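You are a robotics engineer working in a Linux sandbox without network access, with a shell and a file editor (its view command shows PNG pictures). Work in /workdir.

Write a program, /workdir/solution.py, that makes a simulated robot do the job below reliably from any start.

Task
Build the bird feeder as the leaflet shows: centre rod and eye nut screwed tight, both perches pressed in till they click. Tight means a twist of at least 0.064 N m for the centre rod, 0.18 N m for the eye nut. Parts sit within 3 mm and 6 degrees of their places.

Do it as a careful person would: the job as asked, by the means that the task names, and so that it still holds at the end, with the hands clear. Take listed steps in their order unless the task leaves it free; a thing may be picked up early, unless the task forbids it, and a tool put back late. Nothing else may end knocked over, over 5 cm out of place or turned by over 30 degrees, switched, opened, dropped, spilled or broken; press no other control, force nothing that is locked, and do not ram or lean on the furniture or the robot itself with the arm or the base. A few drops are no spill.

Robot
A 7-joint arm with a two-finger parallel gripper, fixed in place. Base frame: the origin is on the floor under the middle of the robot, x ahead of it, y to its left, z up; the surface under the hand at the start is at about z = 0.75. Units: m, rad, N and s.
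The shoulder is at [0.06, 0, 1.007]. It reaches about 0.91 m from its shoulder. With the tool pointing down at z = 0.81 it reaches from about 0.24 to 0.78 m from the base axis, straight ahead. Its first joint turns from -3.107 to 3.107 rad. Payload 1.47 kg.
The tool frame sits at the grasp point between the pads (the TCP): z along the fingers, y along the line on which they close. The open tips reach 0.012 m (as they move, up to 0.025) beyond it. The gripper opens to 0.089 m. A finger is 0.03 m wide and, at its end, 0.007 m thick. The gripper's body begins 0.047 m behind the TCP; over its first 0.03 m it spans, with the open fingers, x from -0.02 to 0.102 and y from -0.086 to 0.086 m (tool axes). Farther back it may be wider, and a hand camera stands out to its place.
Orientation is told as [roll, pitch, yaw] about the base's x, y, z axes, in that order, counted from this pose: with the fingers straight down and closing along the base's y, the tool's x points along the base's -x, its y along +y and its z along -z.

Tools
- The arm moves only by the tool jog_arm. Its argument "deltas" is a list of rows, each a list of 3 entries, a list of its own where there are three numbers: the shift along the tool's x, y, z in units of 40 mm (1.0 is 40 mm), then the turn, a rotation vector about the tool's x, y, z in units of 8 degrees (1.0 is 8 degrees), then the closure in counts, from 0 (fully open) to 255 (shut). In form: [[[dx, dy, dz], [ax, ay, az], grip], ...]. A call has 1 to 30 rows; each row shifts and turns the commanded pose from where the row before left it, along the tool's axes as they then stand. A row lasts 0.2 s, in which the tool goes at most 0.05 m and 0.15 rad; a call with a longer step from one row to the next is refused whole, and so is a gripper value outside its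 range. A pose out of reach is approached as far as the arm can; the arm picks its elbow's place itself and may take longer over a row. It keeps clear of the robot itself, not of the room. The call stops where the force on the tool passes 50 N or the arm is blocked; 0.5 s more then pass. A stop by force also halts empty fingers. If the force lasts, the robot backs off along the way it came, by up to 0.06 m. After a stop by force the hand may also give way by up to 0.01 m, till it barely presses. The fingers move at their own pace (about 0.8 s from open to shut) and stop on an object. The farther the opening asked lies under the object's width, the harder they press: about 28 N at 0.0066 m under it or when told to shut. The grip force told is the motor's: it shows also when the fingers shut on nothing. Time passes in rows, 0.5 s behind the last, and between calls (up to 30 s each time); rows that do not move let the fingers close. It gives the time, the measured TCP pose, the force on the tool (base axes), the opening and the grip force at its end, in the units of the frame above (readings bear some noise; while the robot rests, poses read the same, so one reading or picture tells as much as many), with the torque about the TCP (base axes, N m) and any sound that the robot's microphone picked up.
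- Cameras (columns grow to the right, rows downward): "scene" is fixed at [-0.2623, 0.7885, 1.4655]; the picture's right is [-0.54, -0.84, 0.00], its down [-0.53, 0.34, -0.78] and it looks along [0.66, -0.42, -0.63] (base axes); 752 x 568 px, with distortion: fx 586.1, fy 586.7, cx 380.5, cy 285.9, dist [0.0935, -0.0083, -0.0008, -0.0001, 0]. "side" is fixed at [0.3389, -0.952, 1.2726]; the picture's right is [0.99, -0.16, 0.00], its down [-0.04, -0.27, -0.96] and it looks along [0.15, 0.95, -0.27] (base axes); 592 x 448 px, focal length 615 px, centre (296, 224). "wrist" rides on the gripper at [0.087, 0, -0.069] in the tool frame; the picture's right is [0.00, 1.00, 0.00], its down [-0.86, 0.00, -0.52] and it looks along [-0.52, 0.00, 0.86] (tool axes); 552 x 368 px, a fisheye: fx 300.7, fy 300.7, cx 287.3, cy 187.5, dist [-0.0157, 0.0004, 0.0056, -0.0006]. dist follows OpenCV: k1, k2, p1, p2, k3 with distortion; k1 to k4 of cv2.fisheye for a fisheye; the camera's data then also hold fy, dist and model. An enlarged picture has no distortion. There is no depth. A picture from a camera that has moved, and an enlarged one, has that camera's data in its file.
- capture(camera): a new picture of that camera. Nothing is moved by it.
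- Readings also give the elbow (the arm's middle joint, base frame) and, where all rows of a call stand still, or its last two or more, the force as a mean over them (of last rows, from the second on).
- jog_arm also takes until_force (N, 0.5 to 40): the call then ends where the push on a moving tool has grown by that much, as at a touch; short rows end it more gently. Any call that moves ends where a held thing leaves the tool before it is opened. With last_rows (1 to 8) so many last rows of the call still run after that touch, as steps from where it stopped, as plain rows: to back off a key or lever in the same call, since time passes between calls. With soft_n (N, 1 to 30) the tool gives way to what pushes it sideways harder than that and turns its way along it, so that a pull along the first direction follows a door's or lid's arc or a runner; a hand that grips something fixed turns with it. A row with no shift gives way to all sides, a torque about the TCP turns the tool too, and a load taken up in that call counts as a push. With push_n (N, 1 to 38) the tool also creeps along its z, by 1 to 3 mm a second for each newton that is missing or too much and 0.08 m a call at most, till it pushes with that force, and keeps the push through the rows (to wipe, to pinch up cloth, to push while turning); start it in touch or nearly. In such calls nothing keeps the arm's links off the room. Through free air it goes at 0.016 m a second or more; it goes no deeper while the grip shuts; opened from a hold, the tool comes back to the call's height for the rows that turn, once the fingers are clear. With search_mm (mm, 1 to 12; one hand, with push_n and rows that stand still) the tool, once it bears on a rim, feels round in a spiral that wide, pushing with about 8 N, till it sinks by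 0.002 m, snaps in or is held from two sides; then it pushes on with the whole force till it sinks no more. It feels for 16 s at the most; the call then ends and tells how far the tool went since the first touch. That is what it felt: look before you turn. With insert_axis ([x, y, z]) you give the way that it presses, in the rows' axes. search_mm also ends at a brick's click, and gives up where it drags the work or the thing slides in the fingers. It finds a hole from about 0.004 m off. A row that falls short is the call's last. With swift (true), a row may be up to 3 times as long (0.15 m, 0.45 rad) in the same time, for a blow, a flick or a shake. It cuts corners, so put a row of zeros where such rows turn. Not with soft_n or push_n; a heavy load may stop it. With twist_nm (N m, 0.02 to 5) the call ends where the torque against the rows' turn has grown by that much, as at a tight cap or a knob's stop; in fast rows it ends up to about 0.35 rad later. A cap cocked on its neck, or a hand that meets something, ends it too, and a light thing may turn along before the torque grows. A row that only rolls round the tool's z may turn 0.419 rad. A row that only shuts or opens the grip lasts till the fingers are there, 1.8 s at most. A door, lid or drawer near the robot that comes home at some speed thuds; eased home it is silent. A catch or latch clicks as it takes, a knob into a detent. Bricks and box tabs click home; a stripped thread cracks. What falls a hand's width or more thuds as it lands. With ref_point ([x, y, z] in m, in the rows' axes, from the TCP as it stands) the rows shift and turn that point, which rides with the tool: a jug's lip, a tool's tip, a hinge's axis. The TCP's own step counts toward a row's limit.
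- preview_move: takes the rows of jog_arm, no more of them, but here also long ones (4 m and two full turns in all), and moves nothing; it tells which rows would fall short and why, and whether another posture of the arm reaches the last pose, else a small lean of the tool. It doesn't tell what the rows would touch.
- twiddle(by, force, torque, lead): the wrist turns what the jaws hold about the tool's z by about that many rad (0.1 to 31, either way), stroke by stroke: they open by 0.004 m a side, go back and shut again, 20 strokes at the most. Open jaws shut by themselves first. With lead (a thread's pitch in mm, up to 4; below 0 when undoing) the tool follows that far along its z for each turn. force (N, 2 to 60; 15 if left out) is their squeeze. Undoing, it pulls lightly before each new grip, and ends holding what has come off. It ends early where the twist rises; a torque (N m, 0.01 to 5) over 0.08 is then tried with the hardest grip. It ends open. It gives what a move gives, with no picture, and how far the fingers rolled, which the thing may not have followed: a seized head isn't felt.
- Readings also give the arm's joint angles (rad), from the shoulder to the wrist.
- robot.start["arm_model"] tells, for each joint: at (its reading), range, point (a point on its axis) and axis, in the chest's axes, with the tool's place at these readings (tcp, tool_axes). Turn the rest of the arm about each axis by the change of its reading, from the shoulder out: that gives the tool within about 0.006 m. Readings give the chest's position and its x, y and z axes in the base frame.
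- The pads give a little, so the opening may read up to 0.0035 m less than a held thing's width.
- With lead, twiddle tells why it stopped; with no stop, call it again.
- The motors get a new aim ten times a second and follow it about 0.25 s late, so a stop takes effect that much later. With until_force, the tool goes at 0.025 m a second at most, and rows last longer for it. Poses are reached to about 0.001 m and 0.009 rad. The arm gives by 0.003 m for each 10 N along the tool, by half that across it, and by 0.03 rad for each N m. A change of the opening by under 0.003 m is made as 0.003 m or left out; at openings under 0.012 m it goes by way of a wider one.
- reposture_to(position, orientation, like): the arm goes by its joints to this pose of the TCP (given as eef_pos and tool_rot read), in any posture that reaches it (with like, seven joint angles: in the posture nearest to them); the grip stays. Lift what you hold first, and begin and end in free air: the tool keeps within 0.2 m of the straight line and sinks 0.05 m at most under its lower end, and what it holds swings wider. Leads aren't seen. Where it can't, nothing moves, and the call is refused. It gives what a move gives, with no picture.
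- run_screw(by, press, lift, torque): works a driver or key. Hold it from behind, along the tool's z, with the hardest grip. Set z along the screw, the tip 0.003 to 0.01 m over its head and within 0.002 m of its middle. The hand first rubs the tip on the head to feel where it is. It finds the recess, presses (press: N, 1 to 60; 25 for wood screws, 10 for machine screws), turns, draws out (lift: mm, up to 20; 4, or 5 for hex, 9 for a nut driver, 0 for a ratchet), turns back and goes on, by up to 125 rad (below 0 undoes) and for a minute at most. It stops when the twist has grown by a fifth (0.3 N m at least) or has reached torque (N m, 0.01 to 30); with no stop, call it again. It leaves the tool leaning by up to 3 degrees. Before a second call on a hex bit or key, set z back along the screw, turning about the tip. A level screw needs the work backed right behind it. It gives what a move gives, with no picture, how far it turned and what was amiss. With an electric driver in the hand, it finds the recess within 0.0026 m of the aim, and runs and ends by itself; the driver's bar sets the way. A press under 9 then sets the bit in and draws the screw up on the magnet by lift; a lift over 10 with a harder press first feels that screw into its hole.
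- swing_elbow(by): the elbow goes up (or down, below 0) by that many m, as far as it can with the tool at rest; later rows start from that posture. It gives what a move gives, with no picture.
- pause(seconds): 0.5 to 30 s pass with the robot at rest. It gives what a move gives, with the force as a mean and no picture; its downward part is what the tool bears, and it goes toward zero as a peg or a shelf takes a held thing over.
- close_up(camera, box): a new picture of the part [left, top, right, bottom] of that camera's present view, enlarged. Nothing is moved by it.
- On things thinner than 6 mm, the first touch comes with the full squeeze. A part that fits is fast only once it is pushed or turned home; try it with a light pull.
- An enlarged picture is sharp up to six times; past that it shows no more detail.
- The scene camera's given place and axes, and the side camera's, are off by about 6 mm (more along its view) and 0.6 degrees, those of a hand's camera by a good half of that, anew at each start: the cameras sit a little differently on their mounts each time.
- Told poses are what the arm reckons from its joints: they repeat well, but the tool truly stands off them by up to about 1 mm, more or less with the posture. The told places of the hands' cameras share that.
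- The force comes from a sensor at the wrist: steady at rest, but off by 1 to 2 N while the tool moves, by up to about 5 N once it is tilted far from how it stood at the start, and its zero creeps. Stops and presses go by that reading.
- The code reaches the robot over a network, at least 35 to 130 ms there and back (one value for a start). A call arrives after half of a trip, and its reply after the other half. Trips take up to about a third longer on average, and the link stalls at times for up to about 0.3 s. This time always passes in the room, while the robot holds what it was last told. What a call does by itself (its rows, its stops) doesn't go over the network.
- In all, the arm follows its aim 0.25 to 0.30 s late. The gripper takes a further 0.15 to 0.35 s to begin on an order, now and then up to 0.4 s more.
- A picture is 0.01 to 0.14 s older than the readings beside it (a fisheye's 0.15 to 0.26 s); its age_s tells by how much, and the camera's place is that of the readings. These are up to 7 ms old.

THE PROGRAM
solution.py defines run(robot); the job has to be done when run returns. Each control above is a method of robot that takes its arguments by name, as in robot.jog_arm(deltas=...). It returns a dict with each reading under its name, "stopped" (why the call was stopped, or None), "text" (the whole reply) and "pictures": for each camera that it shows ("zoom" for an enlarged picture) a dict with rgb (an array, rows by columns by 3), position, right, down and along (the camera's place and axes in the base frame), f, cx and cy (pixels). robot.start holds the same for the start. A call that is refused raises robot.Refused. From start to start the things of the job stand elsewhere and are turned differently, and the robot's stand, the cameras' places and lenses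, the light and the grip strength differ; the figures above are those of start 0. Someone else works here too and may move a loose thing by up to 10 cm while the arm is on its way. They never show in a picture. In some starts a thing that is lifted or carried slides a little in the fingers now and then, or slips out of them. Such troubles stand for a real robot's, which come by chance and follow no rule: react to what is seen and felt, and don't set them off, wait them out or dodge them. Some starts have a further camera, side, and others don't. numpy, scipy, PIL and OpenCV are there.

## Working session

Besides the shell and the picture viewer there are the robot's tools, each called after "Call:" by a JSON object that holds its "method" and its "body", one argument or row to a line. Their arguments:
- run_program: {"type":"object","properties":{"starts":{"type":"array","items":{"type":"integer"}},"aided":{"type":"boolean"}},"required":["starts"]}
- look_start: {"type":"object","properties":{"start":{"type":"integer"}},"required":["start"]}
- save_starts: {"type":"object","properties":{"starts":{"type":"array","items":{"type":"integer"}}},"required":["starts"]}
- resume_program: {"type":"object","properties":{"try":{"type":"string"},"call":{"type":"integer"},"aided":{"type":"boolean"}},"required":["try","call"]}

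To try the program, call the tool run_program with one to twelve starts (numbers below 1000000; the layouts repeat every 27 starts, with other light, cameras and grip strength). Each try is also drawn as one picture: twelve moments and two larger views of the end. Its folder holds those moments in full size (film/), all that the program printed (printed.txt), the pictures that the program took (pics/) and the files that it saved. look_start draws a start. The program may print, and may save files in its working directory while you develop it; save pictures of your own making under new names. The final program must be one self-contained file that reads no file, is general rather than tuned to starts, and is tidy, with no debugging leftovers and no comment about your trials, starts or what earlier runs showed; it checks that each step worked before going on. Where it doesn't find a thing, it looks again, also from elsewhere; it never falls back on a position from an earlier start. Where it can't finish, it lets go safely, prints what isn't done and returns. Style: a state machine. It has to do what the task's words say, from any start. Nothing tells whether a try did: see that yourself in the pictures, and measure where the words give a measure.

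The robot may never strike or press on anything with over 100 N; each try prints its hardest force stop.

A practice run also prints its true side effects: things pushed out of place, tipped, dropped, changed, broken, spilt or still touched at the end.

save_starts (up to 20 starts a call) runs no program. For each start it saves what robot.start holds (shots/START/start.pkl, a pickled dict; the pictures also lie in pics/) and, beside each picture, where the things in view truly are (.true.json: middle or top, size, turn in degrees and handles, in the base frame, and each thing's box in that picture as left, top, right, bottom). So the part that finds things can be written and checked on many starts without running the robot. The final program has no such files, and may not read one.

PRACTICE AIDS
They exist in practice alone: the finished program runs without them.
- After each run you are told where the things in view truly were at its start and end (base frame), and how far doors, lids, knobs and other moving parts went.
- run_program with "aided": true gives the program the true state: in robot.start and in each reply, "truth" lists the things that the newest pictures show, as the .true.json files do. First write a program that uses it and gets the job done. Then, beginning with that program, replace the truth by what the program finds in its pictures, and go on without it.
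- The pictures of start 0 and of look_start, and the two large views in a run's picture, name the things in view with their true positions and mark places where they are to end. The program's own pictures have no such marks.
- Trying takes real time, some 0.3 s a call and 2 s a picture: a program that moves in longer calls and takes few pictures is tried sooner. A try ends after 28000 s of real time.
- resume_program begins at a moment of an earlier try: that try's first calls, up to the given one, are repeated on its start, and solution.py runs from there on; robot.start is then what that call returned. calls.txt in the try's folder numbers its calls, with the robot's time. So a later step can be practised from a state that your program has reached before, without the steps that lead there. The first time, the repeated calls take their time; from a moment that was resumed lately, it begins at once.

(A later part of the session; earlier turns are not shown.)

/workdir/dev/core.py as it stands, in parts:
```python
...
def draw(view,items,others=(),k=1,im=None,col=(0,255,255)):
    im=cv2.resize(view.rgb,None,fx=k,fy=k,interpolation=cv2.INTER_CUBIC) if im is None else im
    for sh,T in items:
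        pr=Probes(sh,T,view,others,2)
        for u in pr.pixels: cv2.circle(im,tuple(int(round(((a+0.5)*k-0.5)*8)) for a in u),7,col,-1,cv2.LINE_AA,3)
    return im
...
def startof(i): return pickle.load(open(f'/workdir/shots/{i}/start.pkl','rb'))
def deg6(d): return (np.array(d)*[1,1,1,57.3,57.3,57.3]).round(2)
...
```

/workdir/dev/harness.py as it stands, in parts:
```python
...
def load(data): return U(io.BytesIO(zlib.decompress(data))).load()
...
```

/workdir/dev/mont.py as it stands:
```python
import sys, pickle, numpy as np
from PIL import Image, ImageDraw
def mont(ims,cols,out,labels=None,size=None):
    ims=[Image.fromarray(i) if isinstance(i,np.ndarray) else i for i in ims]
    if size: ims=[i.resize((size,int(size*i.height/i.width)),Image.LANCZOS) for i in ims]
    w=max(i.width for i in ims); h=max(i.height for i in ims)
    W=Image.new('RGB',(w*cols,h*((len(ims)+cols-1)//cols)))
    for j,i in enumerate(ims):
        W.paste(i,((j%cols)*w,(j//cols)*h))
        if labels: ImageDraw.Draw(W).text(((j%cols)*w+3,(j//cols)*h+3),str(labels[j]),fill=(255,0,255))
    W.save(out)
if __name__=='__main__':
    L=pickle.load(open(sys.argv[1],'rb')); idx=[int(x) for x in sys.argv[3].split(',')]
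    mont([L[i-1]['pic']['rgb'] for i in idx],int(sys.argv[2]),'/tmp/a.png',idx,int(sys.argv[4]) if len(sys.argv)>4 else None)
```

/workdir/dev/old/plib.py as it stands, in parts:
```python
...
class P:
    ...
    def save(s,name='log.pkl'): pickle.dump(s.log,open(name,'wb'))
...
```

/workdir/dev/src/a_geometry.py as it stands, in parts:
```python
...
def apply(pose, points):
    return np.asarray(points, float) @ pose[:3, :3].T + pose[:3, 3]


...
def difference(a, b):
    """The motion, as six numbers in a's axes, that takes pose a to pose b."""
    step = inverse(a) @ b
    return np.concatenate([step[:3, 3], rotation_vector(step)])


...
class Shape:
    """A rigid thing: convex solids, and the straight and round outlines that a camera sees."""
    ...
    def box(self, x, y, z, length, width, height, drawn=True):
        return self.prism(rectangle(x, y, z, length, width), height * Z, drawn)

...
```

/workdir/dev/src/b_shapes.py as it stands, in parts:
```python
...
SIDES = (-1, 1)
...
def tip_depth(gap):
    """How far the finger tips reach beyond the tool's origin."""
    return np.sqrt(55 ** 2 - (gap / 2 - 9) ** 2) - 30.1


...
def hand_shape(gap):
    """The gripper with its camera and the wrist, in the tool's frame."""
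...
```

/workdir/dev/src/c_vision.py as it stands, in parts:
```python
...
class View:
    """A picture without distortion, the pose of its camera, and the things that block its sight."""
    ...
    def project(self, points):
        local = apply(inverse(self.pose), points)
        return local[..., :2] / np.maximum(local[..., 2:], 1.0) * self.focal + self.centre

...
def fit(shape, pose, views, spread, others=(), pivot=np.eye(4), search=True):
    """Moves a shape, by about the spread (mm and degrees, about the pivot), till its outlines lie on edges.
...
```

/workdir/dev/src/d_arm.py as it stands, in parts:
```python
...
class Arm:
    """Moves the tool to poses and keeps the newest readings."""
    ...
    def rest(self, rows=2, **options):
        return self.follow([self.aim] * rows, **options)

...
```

```bash
cd /workdir/runs; for s in 2 4 6 7 8 9 10 11 12 13 14 15; do echo -n "$s: "; grep -E "stroke .*stopped|twist \[\[" 020_start$s/trace.txt | sed -e 's/^ *//; s/\] \(-\?[0-9.]*\) \[.*/] \1/; s/, /,/g' | tr '\n' ' ' | cut -c1-620; echo; done; grep -h -E "press [0-9]|heard|(lower|press) .* perch" 020_start10/trace.txt 020_start9/trace.txt | head -30 | cut -c1-130
```

```text
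2: stroke 12 1.995 [0.09,0.02,-0.05] -6.26 twist [[10,9,7],[11,8,7],[15,12,10]] 

4: stroke 11 1.178 [-0.04,0.02,-0.07] -5.56 twist [[6,4,2],[8,6,4],[7,5,2],[15,12,11]] 

6: stroke 11 1.122 [0.05,-0.01,0.01] -6.15 twist [[10,7,4],[11,8,6],[15,12,11]] stroke 12 1.609 [-0.02,0.03,-0.06] -7.33 twist [[7,7,6],[11,10,9],[14,13,12],[15,12,11],[16,15,15],[14,15,14],[20,15,16],[21,19,18],[23,20,19],[17,10,8],[15,12,9],[17,10,8],[17,10,8],[19,12,9],[19,12,10],[24,14,11],[22,13,11],[22,22,13],[24,16,12],[25,15,13],[27,17,14],[26,18,15],[33,20,16],[36,24,19]] 

7: stroke 12 2.161 [-0.06,0.07,-0.06] -6.41 twist [[11,11,11]] 

8: stroke 8 1.131 [0.01,0.02,-0.02] -4.98 twist [[-1,-2,-2],[0,-1,-2],[-2,-2,-2],[-2,-3,-2],[-2,-3,-2],[-1,-2,-1],[-2,-3,-3],[-1,-1,-1],[-2,-3,-3],[-3,-3,-3],[-1,-3,-3],[-2,-2,-2],[-3,-3,-3],[-1,-3,-2],[-2,-3,-3],[-1,-2,-2],[1,0,0],[0,0,0],[-1,-1,-1],[-2,-3,-3],[-1,-2,-2],[0,0,-1],[0,-1,-1],[-2,-3,-2]] stroke 16 0.012 [-0.05,-0.19,-0.05] -5.34 twist [[9,6,5],[8,6,6],[10,8,8],[12,9,9],[11,10,9],[14,13,12],[17,16,15],[20,18,17],[22,19,19],[22,23,18],[22,20,19],[25,21,23],[26,24,22],[29,24,24],[30,26,25]] 

9: stroke 12 1.541 [-0.02,0.01,-0.04] -5.27 twist [[10,7,5],[14,10,9],[12,9,7],[18,15,14]] stroke 12 1.457 [0.08,0.02,-0.12] -5.77 twist [[10,8,6],[21,19,18],[25,25,24]] 

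10: stroke 11 1.229 [0.05,0.03,-0.05] -5.56 twist [[12,11,11]] 

11: stroke 7 -1.22 [0.09,-0.03,0.0] -2.23 twist [[0,0,0],[1,0,0],[1,1,1],[2,0,0],[-1,0,1],[1,1,1],[2,2,2],[2,2,1],[1,1,0],[1,2,2],[1,2,1],[2,1,1],[2,3,2],[2,3,2],[3,2,1],[2,2,1],[2,1,1],[2,2,2],[3,2,2],[2,2,2],[2,2,1],[3,2,1],[2,1,2],[1,0,0]] 

12: stroke 11 1.154 [-0.01,-0.02,-0.04] -5.32 twist [[9,5,5],[6,3,2],[7,4,3],[12,8,7],[10,7,6],[16,13,12]] 

13: stroke 12 -1.7 [-0.09,0.05,-0.06] -4.58 twist [[12,10,10],[15,13,14]] 

14: stroke 10 0.419 [0.06,0.07,-0.01] -5.61 twist [[1,-1,-1],[-1,-2,-2],[0,-1,-1],[1,0,0],[1,-1,-1],[1,0,0],[0,-1,-1],[0,-1,0],[0,-1,-2],[0,-1,-1],[0,-2,-1],[1,0,0],[1,0,0],[0,-1,-1],[0,-2,-2],[0,-1,-1],[0,-2,-1],[1,0,-1],[0,-1,-1],[0,-1,-1],[0,-1,-2],[-1,-2,-2],[-1,-1,-1],[1,-1,-1]] stroke 14 0.97 [-0.05,0.11,-0.05] -7.16 twist [[7,5,4],[8,6,5],[9,8,7],[11,10,9],[10,8,8],[12,11,11],[14,13,12],[16,15,14],[18,17,16],[18,18,11],[22,18,19],[23,19,19],[24,22,19],[25,22,22],[28,26,23]] 

15: stroke 11 1.29 [0.12,0.08,-0.07] -5.99 twist [[9,7,6],[13,9,8],[10,7,6],[7,5,4],[10,8,6],[18,15,13]] 

    [480] t=688 lower first perch
    heard: snap
    [482] t=691 press first perch
    press 12 -0.30 [-0.39 -0.38 -0.3  -0.01 -0.01 -0.  ] [-0.3 -0.9  1. ] 8.90 stopped in row 5: the force on the tool changed by
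    press 17 -0.30 [-0.43 -0.38 -0.3  -0.01  0.1  -0.  ] [-0.3 -1.3  1.8] 8.90 stopped in row 6: the force on the tool changed by
    press 22 -0.60 [-0.39 -0.24 -0.6  -0.01 -0.01 -0.  ] [ 0.2 -1.1  0.8] 8.90 stopped in row 7: the force on the tool changed by
    press 28 -2.10 [-0.45 -0.47 -2.1  -0.06 -0.01 -0.  ] [-0.5 -1.9  0.9] 8.90 stopped in row 9: the force on the tool changed by
    [493] t=702 lower first perch
    [495] t=705 press first perch
    press 12 7.06 [ 0.29  0.07  7.06 -0.03  0.01 -0.11] [ 1.  -0.4 -0.9] 8.90 stopped in row 5: the force on the tool changed by
    press 17 7.06 [ 0.36  0.    7.06 -0.03  0.01 -0.11] [ 0.5 -0.6 -0.6] 8.90 stopped in row 6: the force on the tool changed by
    press 22 6.96 [ 0.36 -0.14  6.96 -0.03  0.01 -0.11] [ 0.7 -0.8 -0.6] 8.90 stopped in row 8: the force on the tool changed by
    press 28 6.56 [ 0.29 -0.21  6.56 -0.03  0.01 -0.11] [-0.2 -0.8 -1.5] 8.90 stopped in row 10: the force on the tool changed b
    [506] t=717 lower first perch
    [508] t=719 press first perch
    press 12 -1.22 [ 0.9  -0.19 -1.22 -0.21 -0.21  0.44] [ 1.2  0.2 -1.7] 8.90 stopped in row 5: the force on the tool changed by
    press 17 -1.21 [ 0.85 -0.23 -1.21 -0.32 -0.1   0.32] [ 0.9  0.  -1.7] 8.90 stopped in row 6: the force on the tool changed by
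    press 22 -1.31 [ 0.92 -0.16 -1.31 -0.32 -0.1   0.38] [ 0.8  0.2 -1.4] 8.90 stopped in row 8: the force on the tool changed by
    press 28 -1.61 [ 0.96 -0.3  -1.61 -0.32 -0.21  0.38] [ 0.6 -0.5 -1.4] 8.90 stopped in row 10: the force on the tool changed b
    [520] t=732 lower first perch
    [523] t=735 press first perch
    press 12 7.08 [ 0.11 -0.12  7.09  0.2   0.36 -0.25] [ 0.  -0.4 -2.3] 8.90 stopped in row 5: the force on the tool changed by
    press 17 7.08 [ 0.25 -0.12  7.09  0.2   0.36 -0.25] [ 0.2 -0.4 -1.7] 8.90 stopped in row 6: the force on the tool changed by
    press 22 6.98 [ 0.25 -0.12  6.99  0.2   0.36 -0.25] [-0.4 -0.4 -1.3] 8.90 stopped in row 8: the force on the tool changed by
    press 28 5.99 [ 0.16 -0.37  5.99  0.08  0.41 -0.3 ] [-0.1 -0.2 -2.2] 8.90 stopped in row 10: the force on the tool changed b
    [535] t=748 lower first perch
    [537] t=750 press first perch
    press 12 6.31 [ 0.14 -1.05  6.31 -0.14 -0.45  0.06] [ 0.2 -1.4 -2.1] 8.90 stopped in row 5: the force on the tool changed by
    press 17 6.31 [ 0.21 -0.98  6.31 -0.14 -0.45  0.06] [ 0.  -1.2 -1.2] 8.90 stopped in row 6: the force on the tool changed by
    press 22 6.31 [ 0.14 -0.91  6.31 -0.14 -0.45  0.06] [-0.2 -1.1 -0.8] 8.90 stopped in row 7: the force on the tool changed by
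```

```bash
cd /workdir/dev; cat > t10.py <<'E'
from core import *
from PIL import Image
def pads(gap,p=(16,6.3,0,0)):
    sh=Shape()
    for side in SIDES:
        sh.box(0,side*(gap/2+p[3]+p[1]/2),tip_depth(gap)+p[2]-39,2*p[0],p[1],39)
    return sh
ims=[]
for s in [2,4,6,7,8,9,10,11,12,13,14,15]:
    b=load(open(sorted(glob.glob(f'/workdir/runs/020_start{s}/ck_*_survey.bin'))[0],'rb').read())[0]
    st=startof(s); arm=Arm(type('R',(),{'start':st}))
    v=View(st['pictures']['wrist'],b.eyes.correction)
    sh=pads(arm.gap); rest=Shape(); rest.solids=hand_shape(round(arm.gap)).solids[2:12]
    seen=fit(sh,arm.pose,[v],(3,3,3,.01,.01,.01),[(rest,arm.pose)])
    print(s,round(arm.gap,1),round(seen.share,2),seen.length.round(),deg6(difference(arm.pose,seen.pose))[:3])
    if s in (2,4):
        im=draw(v,[(sh,seen.pose)],[(rest,arm.pose)],k=4); c=(v.project(apply(arm.pose,(0,0,0)))*4).astype(int)
        ims.append(Image.fromarray(im[c[1]-250:c[1]+250,c[0]-750:c[0]+750]))
W=Image.new('RGB',(1500,1000)); [W.paste(im,(0,500*i)) for i,im in enumerate(ims)]; W.save('/tmp/a.png')
E
python t10.py
```

```text
2 88.8 0.63 149.0 [ 0.69  0.33 -2.44]
4 88.8 0.72 141.0 [ 2.45 -0.33 -3.67]
6 88.8 0.59 142.0 [ 3.58  0.11 -2.  ]
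7 88.8 0.61 144.0 [ 1.46  1.47 -2.07]
8 88.8 0.68 138.0 [ 3.99 -0.34 -2.51]
9 88.8 0.63 138.0 [ 2.48  1.7  -2.96]
10 88.8 0.68 138.0 [ 3.02  0.75 -3.04]
11 88.9 0.7 140.0 [ 1.03 -0.51 -2.82]
12 88.8 0.67 146.0 [ 2.26 -0.39 -2.22]
13 88.9 0.66 133.0 [ 3.43 -0.89 -3.88]
14 88.8 0.62 149.0 [ 0.69  0.19 -1.65]
15 88.8 0.59 149.0 [ 0.74  0.78 -2.78]
```

```bash
cd /workdir/dev; wc -l src/*; ls; df -h /workdir | tail -1; ls /workdir
```

```text
  240 src/a_geometry.py
  238 src/b_shapes.py
  224 src/c_vision.py
  205 src/d_arm.py
  159 src/e_find.py
  117 src/f_world.py
  107 src/g_eyes.py
  119 src/h_plan.py
  371 src/i_build.py
 1780 total
core.py
harness.py
mk.py
mont.py
old
probe_survey.py
sb.py
sh.py
slides.py
src
t1.py
t10.py
t2.py
t3.py
t4.py
t5.py
t6.py
t7.py
t8.py
t9.py
x0.py
x1.py
x2.py
/dev/vda        252G  9.3G   72G  12% /
__pycache__
dev
pics
runs
shots
solution.py
start0
```

```bash
cd /workdir/dev; cat src/a_geometry.py src/b_shapes.py
```

```text
"""Builds the bird feeder of the leaflet with one arm, a hand camera and a wrist force sensor.

Lengths are in mm and poses are 4 x 4 matrices; only the class Arm speaks the robot's units.
"""
import collections
import functools
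import itertools

import cv2
import numpy as np
from scipy.ndimage import gaussian_filter1d
from scipy.optimize import least_squares
from scipy.spatial import ConvexHull
from scipy.spatial.transform import Rotation

# ----------------------------------------------------------------------------------------------
# Geometry
# ----------------------------------------------------------------------------------------------
X, Y, Z = np.eye(3)
rad = np.radians


def unit(vector):
    return np.asarray(vector, float) / (np.linalg.norm(vector) + 1e-12)


def shift(x, y=None, z=None):
    pose = np.eye(4)
    pose[:3, 3] = x if y is None else (x, y, z)
    return pose


def turn(rotation_vector):
    pose = np.eye(4)
    pose[:3, :3] = cv2.Rodrigues(np.asarray(rotation_vector, float))[0]
    return pose


def frame(origin, y_axis, z_axis):
    """The pose with this origin and z axis whose y axis is nearest to y_axis."""
    pose = shift(origin)
    z_axis = unit(z_axis)
    x_axis = unit(np.cross(y_axis, z_axis))
    pose[:3, :3] = np.column_stack([x_axis, np.cross(z_axis, x_axis), z_axis])
    return pose


def motion(six):
    """A small motion from three shifts and a rotation vector."""
    return shift(six[:3]) @ turn(six[3:])


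def inverse(pose):
    result = np.eye(4)
    result[:3, :3] = pose[:3, :3].T
    result[:3, 3] = -pose[:3, :3].T @ pose[:3, 3]
    return result


def apply(pose, points):
    return np.asarray(points, float) @ pose[:3, :3].T + pose[:3, 3]


def rotation_vector(pose):
    return Rotation.from_matrix(pose[:3, :3]).as_rotvec()


def difference(a, b):
    """The motion, as six numbers in a's axes, that takes pose a to pose b."""
    step = inverse(a) @ b
    return np.concatenate([step[:3, 3], rotation_vector(step)])


def apart(a, b):
    """The distance and the angle between two poses."""
    six = difference(a, b)
    return np.linalg.norm(six[:3]), np.linalg.norm(six[3:])


def between(a, b, share):
    return a @ motion(difference(a, b) * share)


def steps(waypoints, length, angle):
    """The poses along straight lines through the waypoints, no farther apart than this length and angle."""
    path = [waypoints[0]]
    for start, goal in itertools.pairwise(waypoints):
        count = max(1, int(np.ceil(max(np.divide(apart(start, goal), (length, angle))) - 1e-6)))
        path += [between(start, goal, (k + 1) / count) for k in range(count)]
    return path


def raised(pose, height):
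    return shift(0, 0, height) @ pose


def heading(vector):
    return np.arctan2(vector[1], vector[0])


def angle_between(a, b):
    return np.arccos(np.clip(unit(a) @ unit(b), -1, 1))


def ring(centre, radius, axis=Z, count=24):
    angles = np.arange(count) * 2 * np.pi / count
    axes = frame(centre, Y if abs(axis[1]) < 0.9 else X, axis)
    return apply(axes, np.column_stack([np.cos(angles), np.sin(angles), 0 * angles]) * radius)


def rectangle(x, y, z, length, width):
    signs = np.array([(-1, -1, 0), (1, -1, 0), (1, 1, 0), (-1, 1, 0)])
    return signs * (length / 2, width / 2, 0) + (x, y, z)


def within(points, low, high, margin):
    margin = max(margin, 0)
    return points[((points > low - margin) & (points < high + margin)).all(1)]


class Solid:
    """A convex body."""

    def __init__(self, corners):
        hull = ConvexHull(corners)
        self.corners = hull.points[hull.vertices]
        planes = np.unique(hull.equations.round(5), axis=0)
        self.normals, self.offsets = planes[:, :3], planes[:, 3]
        self.low, self.high = self.corners.min(0), self.corners.max(0)
        self.centre = (self.low + self.high) / 2
        self.radius = np.linalg.norm(self.corners - self.centre, axis=1).max()
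        self.edges = [hull.points[np.delete(face, k)]
                      for index, face in enumerate(hull.simplices) for k, other in enumerate(hull.neighbors[index])
                      if index < other and hull.equations[index, :3] @ hull.equations[other, :3] < 0.9999]

    def distance(self, points):
        """A lower bound of the distance of points, negative inside."""
        return (points @ self.normals.T + self.offsets).max(1)

    def hides(self, eye, points, skin):
        """Whether the body, grown by skin, cuts the lines from the eye to the points."""
        start = self.normals @ eye + self.offsets - skin
        slope = (points - eye) @ self.normals.T
        cut = -start / np.where(np.abs(slope) < 1e-9, 1e-9, slope)
        enter = np.where(slope <= -1e-9, cut, 0).max(1)
        leave = np.minimum(np.where(slope > -1e-9, cut, 1).min(1), 1)
        return enter < leave


class Shape:
    """A rigid thing: convex solids, and the straight and round outlines that a camera sees."""

    def __init__(self):
        self.solids, self.lines, self.tubes = [], [], []

    def loop(self, points):
        self.lines += list(zip(points, np.roll(points, -1, axis=0)))
        return self

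    def hull(self, *corners):
        self.solids.append(Solid(np.concatenate(corners)))
        return self

    def prism(self, outline, sweep, drawn=True):
        outline = np.asarray(outline, float)
        if drawn:
            self.loop(outline).loop(outline + sweep)
            self.lines += list(zip(outline, outline + sweep))
        return self.hull(outline, outline + sweep)

    def box(self, x, y, z, length, width, height, drawn=True):
        return self.prism(rectangle(x, y, z, length, width), height * Z, drawn)

    def cylinder(self, a, b, radius, ends=True):
        a, b = np.asarray(a, float), np.asarray(b, float)
        self.tubes.append((a, b, radius))
        if ends:
            self.loop(ring(a, radius, unit(b - a), 32)).loop(ring(b, radius, unit(b - a), 32))
        return self.prism(ring(a, radius, unit(b - a), 16 if radius > 5 else 8), b - a, drawn=False)

    def corners(self):
        return np.concatenate([solid.corners for solid in self.solids])

    def bounds(self):
        return self.corners.min(0), self.corners.max(0)

    @property
    def centre(self):
        return np.mean(self.bounds, axis=0)

    def cloud(self):
        """Points along the edges of the solids."""
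        return np.concatenate([np.linspace(a, b, int(np.linalg.norm(b - a) / 2.5) + 2)
                               for solid in self.solids for a, b in solid.edges])

    def distance(self, points, limit):
        """The least distance of the points, counted up to the limit."""
        points = within(points, *self.bounds, limit)
        for solid in self.solids if len(points) else ():
            near = within(points, solid.low, solid.high, limit)
            if len(near):
                limit = min(limit, solid.distance(near).min())
        return limit

    def room(self, other, pose, limit):
        """The distance to another shape that stands at this pose, counted up to the limit."""
        corners = apply(pose, other.corners)
        if (corners.min(0) > self.bounds[1] + limit).any() or (corners.max(0) < self.bounds[0] - limit).any():
            return limit
        limit = self.distance(apply(pose, other.cloud), limit)
        return other.distance(apply(inverse(pose), self.cloud), limit) if limit > 0 else limit

    def hides(self, eye, points, skin):
        hidden = np.zeros(len(points), bool)
        rays = points - eye
        rays /= np.linalg.norm(rays, axis=1, keepdims=True)
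        for solid in self.solids:
            way = solid.centre - eye
            near = way @ way - (rays @ way) ** 2 < (solid.radius + 2 * abs(skin)) ** 2
            if near.any():
                hidden[near] |= solid.hides(eye, points[near], skin)
        return hidden

    def outline(self, eye):
        """The lines of the shape with the flanks of its tubes, as seen from the eye."""
        lines = list(self.lines)
        for a, b, radius in self.tubes:
            axis = unit(b - a)
            out = eye - a - axis * ((eye - a) @ axis)
            lean = min(radius / (np.linalg.norm(out) + 1e-9), 1.0)
            if lean < 0.8:
                for side in (-1, 1):
                    flank = lean * unit(out) + side * np.sqrt(1 - lean ** 2) * np.cross(axis, unit(out))
                    lines.append((a + radius * flank, b + radius * flank))
        return np.array(lines, float)


# ----------------------------------------------------------------------------------------------
# The kit and the gripper. The board's frame lies on its top, under the middle of the feeder floor;
# x points to the rack of the trough boards. A part's frame lies in the middle of its foot.
# ----------------------------------------------------------------------------------------------
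FLOOR_TOP = 18.0
TABLE_TOP = -12.0
GROOVE_LIP = 97.8
WIDE_OPEN = 88.8
SIDES = (-1, 1)
DOWN = turn(np.pi * Y)
HALF_TURN = turn(np.pi * Z)


def floor_shape():
    shape = Shape().box(0, 0, 0, 240, 190, FLOOR_TOP, drawn=False)
    shape.loop(rectangle(0, 0, FLOOR_TOP, 240.6, 190.6)).loop(rectangle(0, 0, FLOOR_TOP, 88.4, 36.4))
    for side in SIDES:
        shape.loop(rectangle(side * 56, 0, FLOOR_TOP, 12.4, 60.4))
        shape.loop(rectangle(0, side * 59, FLOOR_TOP, 124.4, 6.4))
        shape.loop(ring((side * 94, 0, FLOOR_TOP), 17.2, count=36))
    return shape


def fittings_shape():
    """The racks, rests, pegs and fences on the board, and the clips on the floor."""
    shape = Shape().box(-295, -10, 0, 106, 75, 15.3).box(-295, 103, 0, 122, 58, 13.5).box(300, -115, 0, 138, 58, 11)
    shape.box(-175, 40, 0, 5, 5, 8, drawn=False)
    for side in SIDES:
        shape.box(side * 127, 0, 0, 11.6, 113.6, 8.3).box(0, side * 102, 0, 144, 11.6, 8.3)
        for other in SIDES:
            shape.box(side * 50, other * 84.2, FLOOR_TOP, 5.5, 15.9, 14)
            shape.box(310 + side * 50, -27 + other * 18, 0, 6, 17, 14, drawn=False)
    return shape


def leaflet_shape():
    """The leaflet on its easel, with the middle of its foot as origin."""
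    top = 300 * np.array([0, np.sin(rad(30)), np.cos(rad(30))])
    face = np.array([(-211, 0, 0), (211, 0, 0), top + 211 * X, top - 211 * X])
    return Shape().loop(face).hull(face, face[2:] * (1, 1.3, 0))


def rod_shape():
    shape = Shape().cylinder((0, 0, 0), (0, 0, 105), 5.9).cylinder((0, 0, 105), (0, 0, 146), 3, ends=False)
    return shape.loop(ring((0, 0, 147), 2.25, count=12))


def across_y(x, profile):
    """The outline, at this x, of which the profile gives the half with y above zero."""
    return [(x, y, z) for y, z in profile] + [(x, -y, z) for y, z in profile[::-1]]


def wedge_shape():
    return Shape().prism(across_y(-44, [(18, 0), (18, 21.5), (8, 36)]), 88 * X).loop(ring((0, 0, 36), 6.5))


def gable_shape():
    shape = Shape().prism(across_y(-6, [(45, 12), (45, 86.5), (8, 108)]), 12 * X).box(0, 0, 0, 12, 60, 12)
    for side in SIDES:
        shape.loop(np.array([(6, side * y, z) for y, z in [(32.15, 25.4), (35.85, 25.4), (35.85, 91.8), (32.15, 94)]]))
    return shape


def cup_shape():
    return Shape().cylinder((0, 0, 0), (0, 0, 32), 17).loop(ring((0, 0, 32), 15, count=32))


def roof_shape():
    shape = Shape().box(0, 0, 33, 164, 16, 24, drawn=False).loop(rectangle(0, 0, 57, 164, 16))
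    for side in SIDES:
        plate = [(8, 39.2), (64, 6.7), (63.6, 0), (8, 32.8)]
        shape.prism([(-82, side * y, z) for y, z in plate], 164 * X)
        shape.lines += [((end * 82, side * 8, 39.2), (end * 82, side * 8, 57)) for end in SIDES]
    return shape.loop(ring((0, 0, 57), 3.4, count=12))


def nut_shape():
    shape = Shape().cylinder((0, 0, 0), (0, 0, 16), 9)
    bends = ring((0, 0, 30.3), 13.6, Y, 12)
    for a, b in zip(bends, np.roll(bends, 1, axis=0)):
        shape.cylinder(a, b, 2.8, ends=False)
    return shape.loop(ring((0, 0, 0), 3, count=12))


def tip_depth(gap):
    """How far the finger tips reach beyond the tool's origin."""
    return np.sqrt(55 ** 2 - (gap / 2 - 9) ** 2) - 30.1


@functools.cache
def hand_shape(gap):
    """The gripper with its camera and the wrist, in the tool's frame."""
    shape = Shape()
    swing = turn(-X * (np.arcsin((gap / 2 - 9) / 55) + np.arcsin(9 / 55)))
    finger, knuckle = shift(0, gap / 2, tip_depth(gap)), shift(0, 35, -91) @ swing
    links = [(finger, 16, [(0, 0), (6.3, 0), (6.3, -39), (0, -39)]),
             (finger, 8, [(6, -6), (13.2, -8.3), (13.2, -40), (6, -40)]),
             (finger, 14, [(5, -40), (14, -41), (16.5, -44), (16.5, -52), (5, -52)]),
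             (finger, 10, [(11, -41), (13, -41), (25, -55), (32, -57), (32, -67), (20, -67)]),
             (knuckle, 6, [(-14, 58), (16, 55), (17, 49), (7, 0), (-7, 0)]),
             (shift(0, 20, -76) @ swing, 14, [(-14, 54), (-4, 54), (6, 0), (-6, 0)])]
    for pose, half_width, profile in links:
        outline = apply(pose, [(-half_width, y, z) for y, z in profile])
        for side in SIDES:
            shape.prism(outline * (1, side, 1), 2 * half_width * X, drawn=False)
    shape.hull(rectangle(4.5, 0, -47, 49, 104), rectangle(0, 0, -155, 74, 104))
    shape.box(-43.5, 0, -120, 23, 60, 40, drawn=False)
    shape.hull(rectangle(92, 0, -66, 34, 26), rectangle(92, 0, -100, 34, 26), rectangle(37, 0, -122, 6, 26))
    shape.hull(ring((0, 0, -155), 54, count=8), ring((0, 0, -215), 54, count=8))
    return shape.hull(ring((0, 0, -215), 54, count=8), ring((0, 0, -250), 90, count=8), ring((0, 0, -330), 90, count=8))


FLOOR, FITTINGS, LEAFLET = floor_shape(), fittings_shape(), leaflet_shape()
BOARD = Shape().box(0, -5, TABLE_TOP, 820, 330, -TABLE_TOP)


Grip = collections.namedtuple("Grip", "pose width cost")


def grips(across, width, point, lean=0, depth=0.0, aside=0.0, cost=0.0):
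    """The two tool poses, in a part's frame, whose pads close along `across` on a point.

    The point lies `depth` behind the tips and `aside` off the pads' middle. Without lean (degrees), the
    fingers point down the part's z, or along its x if they close along z.
    """
    upright = frame(point, across, -Z if abs(across[2]) < 0.5 else X)
    pose = upright @ turn(Y * rad(lean)) @ shift(aside, 0, depth - tip_depth(width))
    return [Grip(pose, width, cost), Grip(pose @ HALF_TURN, width, cost)]


def corner_grips(across, width, corner, lean, cost=0.0):
    """Grips by the place of the pads' lowest corner, or without lean by the middle of their tips."""
    return grips(across, width, corner, lean, aside=16 * np.sign(lean), cost=cost)


def joined(lists):
    return [item for items in lists for item in items]


class Kind:
    """A sort of part: its shape and colour, the turns that leave it alike, how it rests, and its grips."""

    def __init__(self, shape, colour, twins, rests, grips, flips=()):
        self.shape, self.colour, self.twins, self.grips, self.flips = shape, colour, twins, grips, flips
        self.rests = [raised(rest, -apply(rest, shape.corners)[:, 2].min()) for rest in rests]

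    def headings(self, rest, count):
        """A resting pose turned about the vertical, in all the ways that differ."""
        poses = []
        for pose in turns_about(Z, count):
            if not any(self.error(pose @ rest, other)[1] < 0.01 for other in poses):
                poses.append(pose @ rest)
        return poses

    def error(self, pose, place):
        """How far the part's middle is from that of a place, and how much it is turned from it."""
        likeness = max(np.trace(place[:3, :3].T @ pose[:3, :3] @ twin[:3, :3]) for twin in self.twins)
        distance = np.linalg.norm(apply(pose, self.shape.centre) - apply(place, self.shape.centre))
        return distance, np.arccos(np.clip((likeness - 1) / 2, -1, 1))


def turns_about(axis, count):
    return [turn(axis * 2 * np.pi * k / count) for k in range(count)]


UPRIGHT, ON_SIDE = np.eye(4), turn(X * rad(90))

ROD = Kind(rod_shape(), "grey", turns_about(Z, 24), [UPRIGHT], grips(Y, 12, (0, 0, 80)))

WEDGE = Kind(wedge_shape(), "wood", turns_about(Z, 2), [UPRIGHT], joined(
    [corner_grips(Y, 36, (x, 0, 6.5), lean, cost=x / 60) for x in (22, 30, 37) for lean in (15, 25, 35, 45)]
    + [grips(Y, 36, (x, 0, 6), cost=x / 40) for x in (0, 25)]))

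GABLE = Kind(gable_shape(), "wood", [UPRIGHT], [UPRIGHT], joined(
    grips(X, 12, (0, y, z), lean, cost=abs(y) / 60 + (z - 80) / 30)
    for y in (-18, 0, 18) for z in (80, 86, 92) for lean in (-20, 0, 20)))

PANE = Kind(Shape().box(0, 0, 0, 107, 3, 60), "blue", turns_about(Z, 2), [UPRIGHT], joined(
    corner_grips(Y, 3, (x, 0, z), lean, cost=abs(x) / 60 + (z - 40) / 20)
    for x in (0, 14, 22, 28) for z in (40, 45, 50) for lean in (0, 12, 24, 36)))

TROUGH = Kind(Shape().box(0, 0, 0, 124, 6, 28), "green", turns_about(Z, 2), [UPRIGHT], joined(
    grips(Y, 6, (x, 0, 10 + 16 * np.sin(rad(lean))), lean, cost=(x - 66) / 4)
    for x in (66, 68, 70) for lean in (15, 20, 25, 30)))

CUP = Kind(cup_shape(), "gold", turns_about(Z, 24), [UPRIGHT, ON_SIDE], joined(
    [grips(Y, 34, (0, 0, 14))]
    + [corner_grips(Y, 34, (x, 0, 11.5), lean, cost=0.3)
       for x, lean in ((15, 15), (13, 28), (11, 36), (8, 45), (5, 54), (3, 62))]
    + [grips(Y, 34, (0, 0, 16), 90, depth=9), grips(Z, 32, (0, 0, 16), depth=9, cost=0.5)]),
    flips=[shift(0, 0, 32) @ DOWN])

PERCH = Kind(Shape().cylinder(-85 * X, 85 * X, 4.5), "wood",
             [half @ roll for half in turns_about(Z, 2) for roll in turns_about(X, 36)], [UPRIGHT],
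             grips(Y, 9, (0, 0, 0), depth=4.5))

ROOF = Kind(roof_shape(), "green", turns_about(Z, 2), [UPRIGHT], joined(
    corner_grips(Y, 16, (x, 0, 41.5), lean, cost=abs(x) / 40)
    for x in (0, 20, 40, 60) for lean in (0, 12, 24, 36)))

NUT_RESTS = [UPRIGHT, turn(X * rad(102.5)), ON_SIDE] + [ON_SIDE @ turn(Z * rad(side * 27)) for side in SIDES]
NUT = Kind(nut_shape(), "gold", turns_about(Z, 2), NUT_RESTS, joined(
    [grips(Y, 5.6, (0, 0, 19))]
    + [grips(X, 32.8, (0, 0, 30.3), lean, depth=edge, aside=edge - 16, cost=5 - edge)
       for lean in (35, 42, 50, 58, 65) for edge in (3.2, 4, 5)]
    + [grips((np.cos(roll), np.sin(roll), 0), 18, (0, 0, -3), 90, depth=3.5) for roll in rad([-15, 0, 15])]))


class Part:
    """One part: where it is to end, and where it is thought to be, both in the board's frame.

    On its way down it can first touch at `entry` above its place, and it is let go at `release` above it.
    """

    def __init__(self, name, kind, place, entry, release=0.0, rack=None):
        self.name, self.kind, self.shape = name, kind, kind.shape
        self.place, self.entry, self.release, self.pose = place, entry, release, rack
        self.fitted = False


def kit():
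    """The parts in the leaflet's order."""
    return [Part("centre rod", ROD, shift(0, 0, 6.5), 15, 6, rack=shift(-175, -105, 0)),
            Part("seed wedge", WEDGE, shift(0, 0, 6), 147, 7),
            Part("first gable wall", GABLE, shift(56, 0, 6) @ HALF_TURN, 12, rack=shift(-255, -10, 4) @ HALF_TURN),
            Part("second gable wall", GABLE, shift(-56, 0, 6), 12, rack=shift(-335, -10, 4)),
            Part("first pane", PANE, shift(0, 34, 32), 69, rack=shift(-295, 83, 4)),
            Part("second pane", PANE, shift(0, -34, 32), 69, rack=shift(-295, 123, 4)),
            Part("first trough board", TROUGH, shift(0, 59, 6), 12, 5, rack=shift(300, -95, 4)),
            Part("second trough board", TROUGH, shift(0, -59, 6), 12, 5, rack=shift(300, -135, 4)),
            Part("first seed cup", CUP, shift(94, 0, 6), 12, 1),
            Part("second seed cup", CUP, shift(-94, 0, 6), 12, 1),
            Part("first perch", PERCH, shift(0, 84.2, 30.5), 6.5, rack=shift(310, -9, 12.5)),
            Part("second perch", PERCH, shift(0, -84.2, 30.5), 6.5, rack=shift(310, -45, 12.5)),
            Part("roof", ROOF, shift(0, 0, 82.3), 38),
            Part("eye nut", NUT, shift(0, 0, 139.5), 14, 6)]
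```

```bash
cd /workdir/dev; cat src/c_vision.py
```

```text
# ----------------------------------------------------------------------------------------------
# Fitting shapes to pictures
# ----------------------------------------------------------------------------------------------
class View:
    """A picture without distortion, the pose of its camera, and the things that block its sight."""

    def __init__(self, picture, correction=np.eye(4), blockers=()):
        self.rgb, self.focal, self.centre = picture["rgb"], picture["f"], np.array([picture["cx"], picture["cy"]])
        if "dist" in picture:
            self.straighten(picture)
        self.told = frame(np.array(picture["position"]) * 1000, picture["down"], picture["along"])
        self.pose = self.told @ correction
        self.blockers = list(blockers)
        self.size = np.array(self.rgb.shape[1::-1])
        self.smooth = cv2.GaussianBlur(self.rgb.astype(np.float32), (0, 0), 0.8)
        self.tones = np.log(self.smooth + 25)

    def straighten(self, picture):
        fisheye = picture.get("model") == "fisheye"
        size = np.array(self.rgb.shape[1::-1])
        lens = np.array([[self.focal, 0, self.centre[0]], [0, picture["fy"], self.centre[1]], [0, 0, 1]])
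        if fisheye:
            self.centre, rest = self.focal * np.tan(np.array([self.centre, size - self.centre]) / self.focal)
            size = (self.centre + rest).astype(int)
        flat = np.array([[self.focal, 0, self.centre[0]], [0, self.focal, self.centre[1]], [0, 0, 1]])
        maps = (cv2.fisheye if fisheye else cv2).initUndistortRectifyMap(
            lens, np.array(picture["dist"], float), np.eye(3), flat, size.tolist(), cv2.CV_32FC1)
        self.rgb = cv2.remap(self.rgb, *maps, cv2.INTER_LINEAR, borderMode=cv2.BORDER_REPLICATE)

    @property
    def eye(self):
        return self.pose[:3, 3]

    def project(self, points):
        local = apply(inverse(self.pose), points)
        return local[..., :2] / np.maximum(local[..., 2:], 1.0) * self.focal + self.centre

    def shows(self, pixels, margin=0):
        return ((pixels >= margin) & (pixels <= self.size - 1 - margin)).all(-1)

    def colours(self, points):
        """The colours that the picture has at these points; nan where it does not show them."""
        pixels = self.project(points)
        columns, rows = np.moveaxis(np.clip(pixels.round(), 0, self.size - 1).astype(int), -1, 0)
        return np.where(self.shows(pixels)[..., None], self.smooth[rows, columns], np.nan)

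    def rays(self, pixels):
        flat = (np.asarray(pixels, float) - self.centre) / self.focal
        return np.concatenate([flat, np.ones_like(flat[..., :1])], -1) @ self.pose[:3, :3].T

    def on_level(self, pixels, height):
        """Where the rays through these pixels meet a level plane."""
        rays = self.rays(pixels)
        return self.eye + rays * ((height - self.eye[2]) / np.minimum(rays[..., 2:], -1e-3))

    def hidden(self, points, others=(), skin=1.0):
        hidden = np.zeros(len(points), bool)
        for shape, pose in [*self.blockers, *others]:
            back = inverse(pose)
            hidden |= shape.hides(apply(back, self.eye), apply(back, points), skin)
        return hidden

    def silhouette(self, shape, pose):
        mask = np.zeros(self.rgb.shape[:2], np.uint8)
        place = inverse(self.pose) @ pose
        for solid in shape.solids:
            corners = apply(place, solid.corners)
            corners = corners[corners[:, 2] > 8]
            if len(corners) > 2:
                pixels = np.clip(corners[:, :2] / corners[:, 2:] * self.focal + self.centre, -8000, 8000)
                cv2.fillConvexPoly(mask, cv2.convexHull((4 * pixels).round().astype(np.int32)), 1, shift=2)
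        return mask

    def tint(self, colour):
        """How much each pixel has of a colour, from 0 to 1."""
        red, green, blue = np.moveaxis(np.log(self.smooth + 6), -1, 0)
        warm, yellow = red - green, green - blue
        margins = {"wood": [warm + yellow - 0.55, 2 * (warm - 0.14), 0.6 * warm + 0.45 - yellow],
                   "gold": [yellow - 0.6 * warm - 0.45, warm + 0.12],
                   "green": [yellow - warm - 0.55, -warm - 0.2],
                   "blue": [2 * (0.04 - yellow), -2 * warm],
                   "grey": [3 * (0.1 - np.abs(warm)), 3 * (0.12 - np.abs(yellow))]}[colour]
        return np.clip(0.5 + np.min(margins, axis=0) / 0.2, 0, 1)

    def reduced(self, scale):
        """The same view with fewer pixels."""
        rgb = cv2.resize(self.rgb, None, fx=scale, fy=scale, interpolation=cv2.INTER_AREA)
        cx, cy = (self.centre + 0.5) * scale - 0.5
        return View({"rgb": rgb, "f": self.focal * scale, "cx": cx, "cy": cy, "position": self.eye / 1000,
                     "down": self.pose[:3, 1], "along": self.pose[:3, 2]}, blockers=self.blockers)


Sighting = collections.namedtuple("Sighting", "pose share length")


def nudged(pose, six, pivot):
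    """A pose after a small motion that is told in the axes of a pivot, which rides with it."""
    return pose @ pivot @ motion(six) @ inverse(pivot)


class Probes:
    """Short scans across the visible outlines of a shape, and the edges that they meet."""

    SPACING = 7.0
    FAINT = 0.018

    def __init__(self, shape, pose, view, others, span, pivot=np.eye(4)):
        self.span = span
        eye = apply(inverse(pose), view.eye)
        lines = shape.outline(eye)
        ends = view.project(apply(pose, lines))
        counts = np.clip(np.linalg.norm(ends[:, 1] - ends[:, 0], axis=1) / self.SPACING, 1, 150).astype(int)
        index = np.repeat(np.arange(len(lines)), counts)
        share = np.concatenate([(np.arange(count) + 0.5) / count for count in counts])[:, None]
        points = lines[index, 0] * (1 - share) + lines[index, 1] * share
        pixels = view.project(apply(pose, points))
        keep = view.shows(pixels, 3)
        if keep.any():
            keep[keep] = ~shape.hides(eye, points[keep], -0.25) & ~view.hidden(apply(pose, points[keep]), others, 0.3)
        self.points, self.pixels, index = points[keep], pixels[keep], index[keep]
        along = ends[index, 1] - ends[index, 0]
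        length = np.linalg.norm(along, axis=1, keepdims=True) + 1e-9
        self.worth = np.minimum(length[:, 0] / self.SPACING, 1.0)
        along /= length
        self.across = along[:, ::-1] * (1, -1)
        self.slopes = np.zeros((len(index), 6))
        for k, step in enumerate(np.diag([0.01] * 3 + [1e-4] * 3)):
            moved = view.project(apply(nudged(pose, step, pivot), self.points))
            self.slopes[:, k] = ((moved - self.pixels) * self.across).sum(1) / step[k]
        self.strength = self.scan(view, along) if len(index) else np.zeros((0, 2 * span + 1))

    def scan(self, view, along):
        steps = np.arange(-self.span - 1, self.span + 2)[None, :, None]
        profile = 0
        for side in (-2.5, 0, 2.5):
            where = ((self.pixels + side * along)[:, None] + steps * self.across[:, None]).astype(np.float32)
            profile += cv2.remap(view.tones, where, None, cv2.INTER_LINEAR, borderMode=cv2.BORDER_REPLICATE) / 3
        change = (profile[:, 2:] - profile[:, :-2]) / 2
        grey = change.mean(2, keepdims=True)
        return np.sqrt(grey[..., 0] ** 2 + 4 * ((change - grey) ** 2).mean(2))

    def peaks(self):
        """For each scan, how much of an edge each pixel is, from 0 to 1."""
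        strength = np.pad(self.strength, ((0, 0), (1, 1)), mode="edge")
        top = (self.strength > strength[:, :-2]) & (self.strength >= strength[:, 2:])
        return top * self.strength ** 2 / (self.strength ** 2 + self.FAINT ** 2) * self.worth[:, None]

    def nearest(self, width):
        """The offset of the edge that each scan meets near its middle, and its weight."""
        peaks = self.peaks()
        steps = np.arange(-self.span, self.span + 1)
        best = np.clip((peaks * self.strength ** 0.5 * np.exp(-0.5 * (steps / width) ** 2)).argmax(1),
                       1, 2 * self.span - 1)
        rows = np.arange(len(best))
        low, mid, high = (self.strength[rows, best + k] for k in (-1, 0, 1))
        fine = np.clip(0.5 * (low - high) / np.minimum(low - 2 * mid + high, -1e-9), -0.5, 0.5)
        return steps[best] + fine, peaks[rows, best]


def search_edges(probes, spread, tries=2500):
    """The motion within the spread that puts the most scans on an edge."""
    span = probes[0].span
    peaks = np.concatenate([probe.peaks() for probe in probes])
    slopes = np.concatenate([probe.slopes for probe in probes])
    thin = len(peaks) // 500 + 1
    peaks, slopes = np.pad(peaks[::thin], ((0, 0), (1, 1))), slopes[::thin]
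    rows = np.arange(len(peaks))
    chance = np.random.default_rng(0)
    moves, scale, blur = np.zeros((1, 6)), 0.5, max(span / 9, 1.2)
    while True:
        blurred = gaussian_filter1d(peaks, blur, axis=1, mode="constant") * blur * 2.5
        blurred = np.tanh(1.3 * blurred)
        blurred[:, [0, -1]] = 0
        fresh = moves[chance.integers(len(moves), size=tries)] + chance.normal(size=(tries, 6)) * spread * scale
        moves = np.concatenate([moves, np.clip(fresh, -1.3 * spread, 1.3 * spread)])
        columns = np.clip(np.rint(moves @ slopes.T).astype(int) + span + 1, 0, 2 * span + 2)
        score = blurred[rows, columns].mean(1) - 0.008 * ((moves / (spread + 1e-9)) ** 2).sum(1)
        moves = moves[np.argsort(-score)[:20]]
        scale, blur, tries = scale * 0.4, max(blur * 0.6, 1.2), 800
        if scale < 0.02:
            return moves[0]


def fit(shape, pose, views, spread, others=(), pivot=np.eye(4), search=True):
    """Moves a shape, by about the spread (mm and degrees, about the pivot), till its outlines lie on edges.

    Returns the pose, the share of the visible outline that found an edge, and the length of that outline.
    """
    spread = np.concatenate([spread[:3], rad(spread[3:])])
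    start = pose
    if not views:
        return Sighting(pose, 0.0, 0.0)
    if search:
        probes = [Probes(shape, pose, view, others, 2, pivot) for view in views]
        sway = np.concatenate([np.linalg.norm(probe.slopes * spread, axis=1) for probe in probes])
        if len(sway) < 10:
            return Sighting(pose, 0.0, 0.0)
        span = int(np.clip(np.percentile(sway, 90) * 1.1, 5, 110))
        probes = [Probes(shape, pose, view, others, span, pivot) for view in views]
        pose = nudged(pose, search_edges(probes, spread), pivot)
    stiffness = 1 / (spread + 1e-6) ** 2
    for width in (3.0, 2.0, 1.5, 1.2, 1.2):
        probes = [Probes(shape, pose, view, others, 6, pivot) for view in views]
        if sum(len(probe.points) for probe in probes) < 10:
            return Sighting(pose, 0.0, 0.0)
        offsets, weights = np.concatenate([probe.nearest(width) for probe in probes], axis=1)
        slopes = np.concatenate([probe.slopes for probe in probes])
        step = settle(slopes, offsets, weights, 0.6 * width, stiffness, difference(start @ pivot, pose @ pivot))
        pose = nudged(pose, step, pivot)
    found = weights * np.exp(-0.5 * ((offsets - slopes @ step) / 1.5) ** 2)
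    length = sum(probe.worth.sum() for probe in probes)
    return Sighting(pose, found.sum() / length, length)


def settle(slopes, offsets, weights, width, stiffness, strayed):
    """The step that best explains the offsets, heedless of outliers and drawn back to where it began."""
    step = np.zeros(len(stiffness))
    for _ in range(4):
        trust = weights / (1 + ((offsets - slopes @ step) / width) ** 2) ** 2
        step = np.linalg.solve(slopes.T * trust @ slopes + np.diag(stiffness),
                               slopes.T * trust @ offsets - stiffness * strayed)
    return step
```

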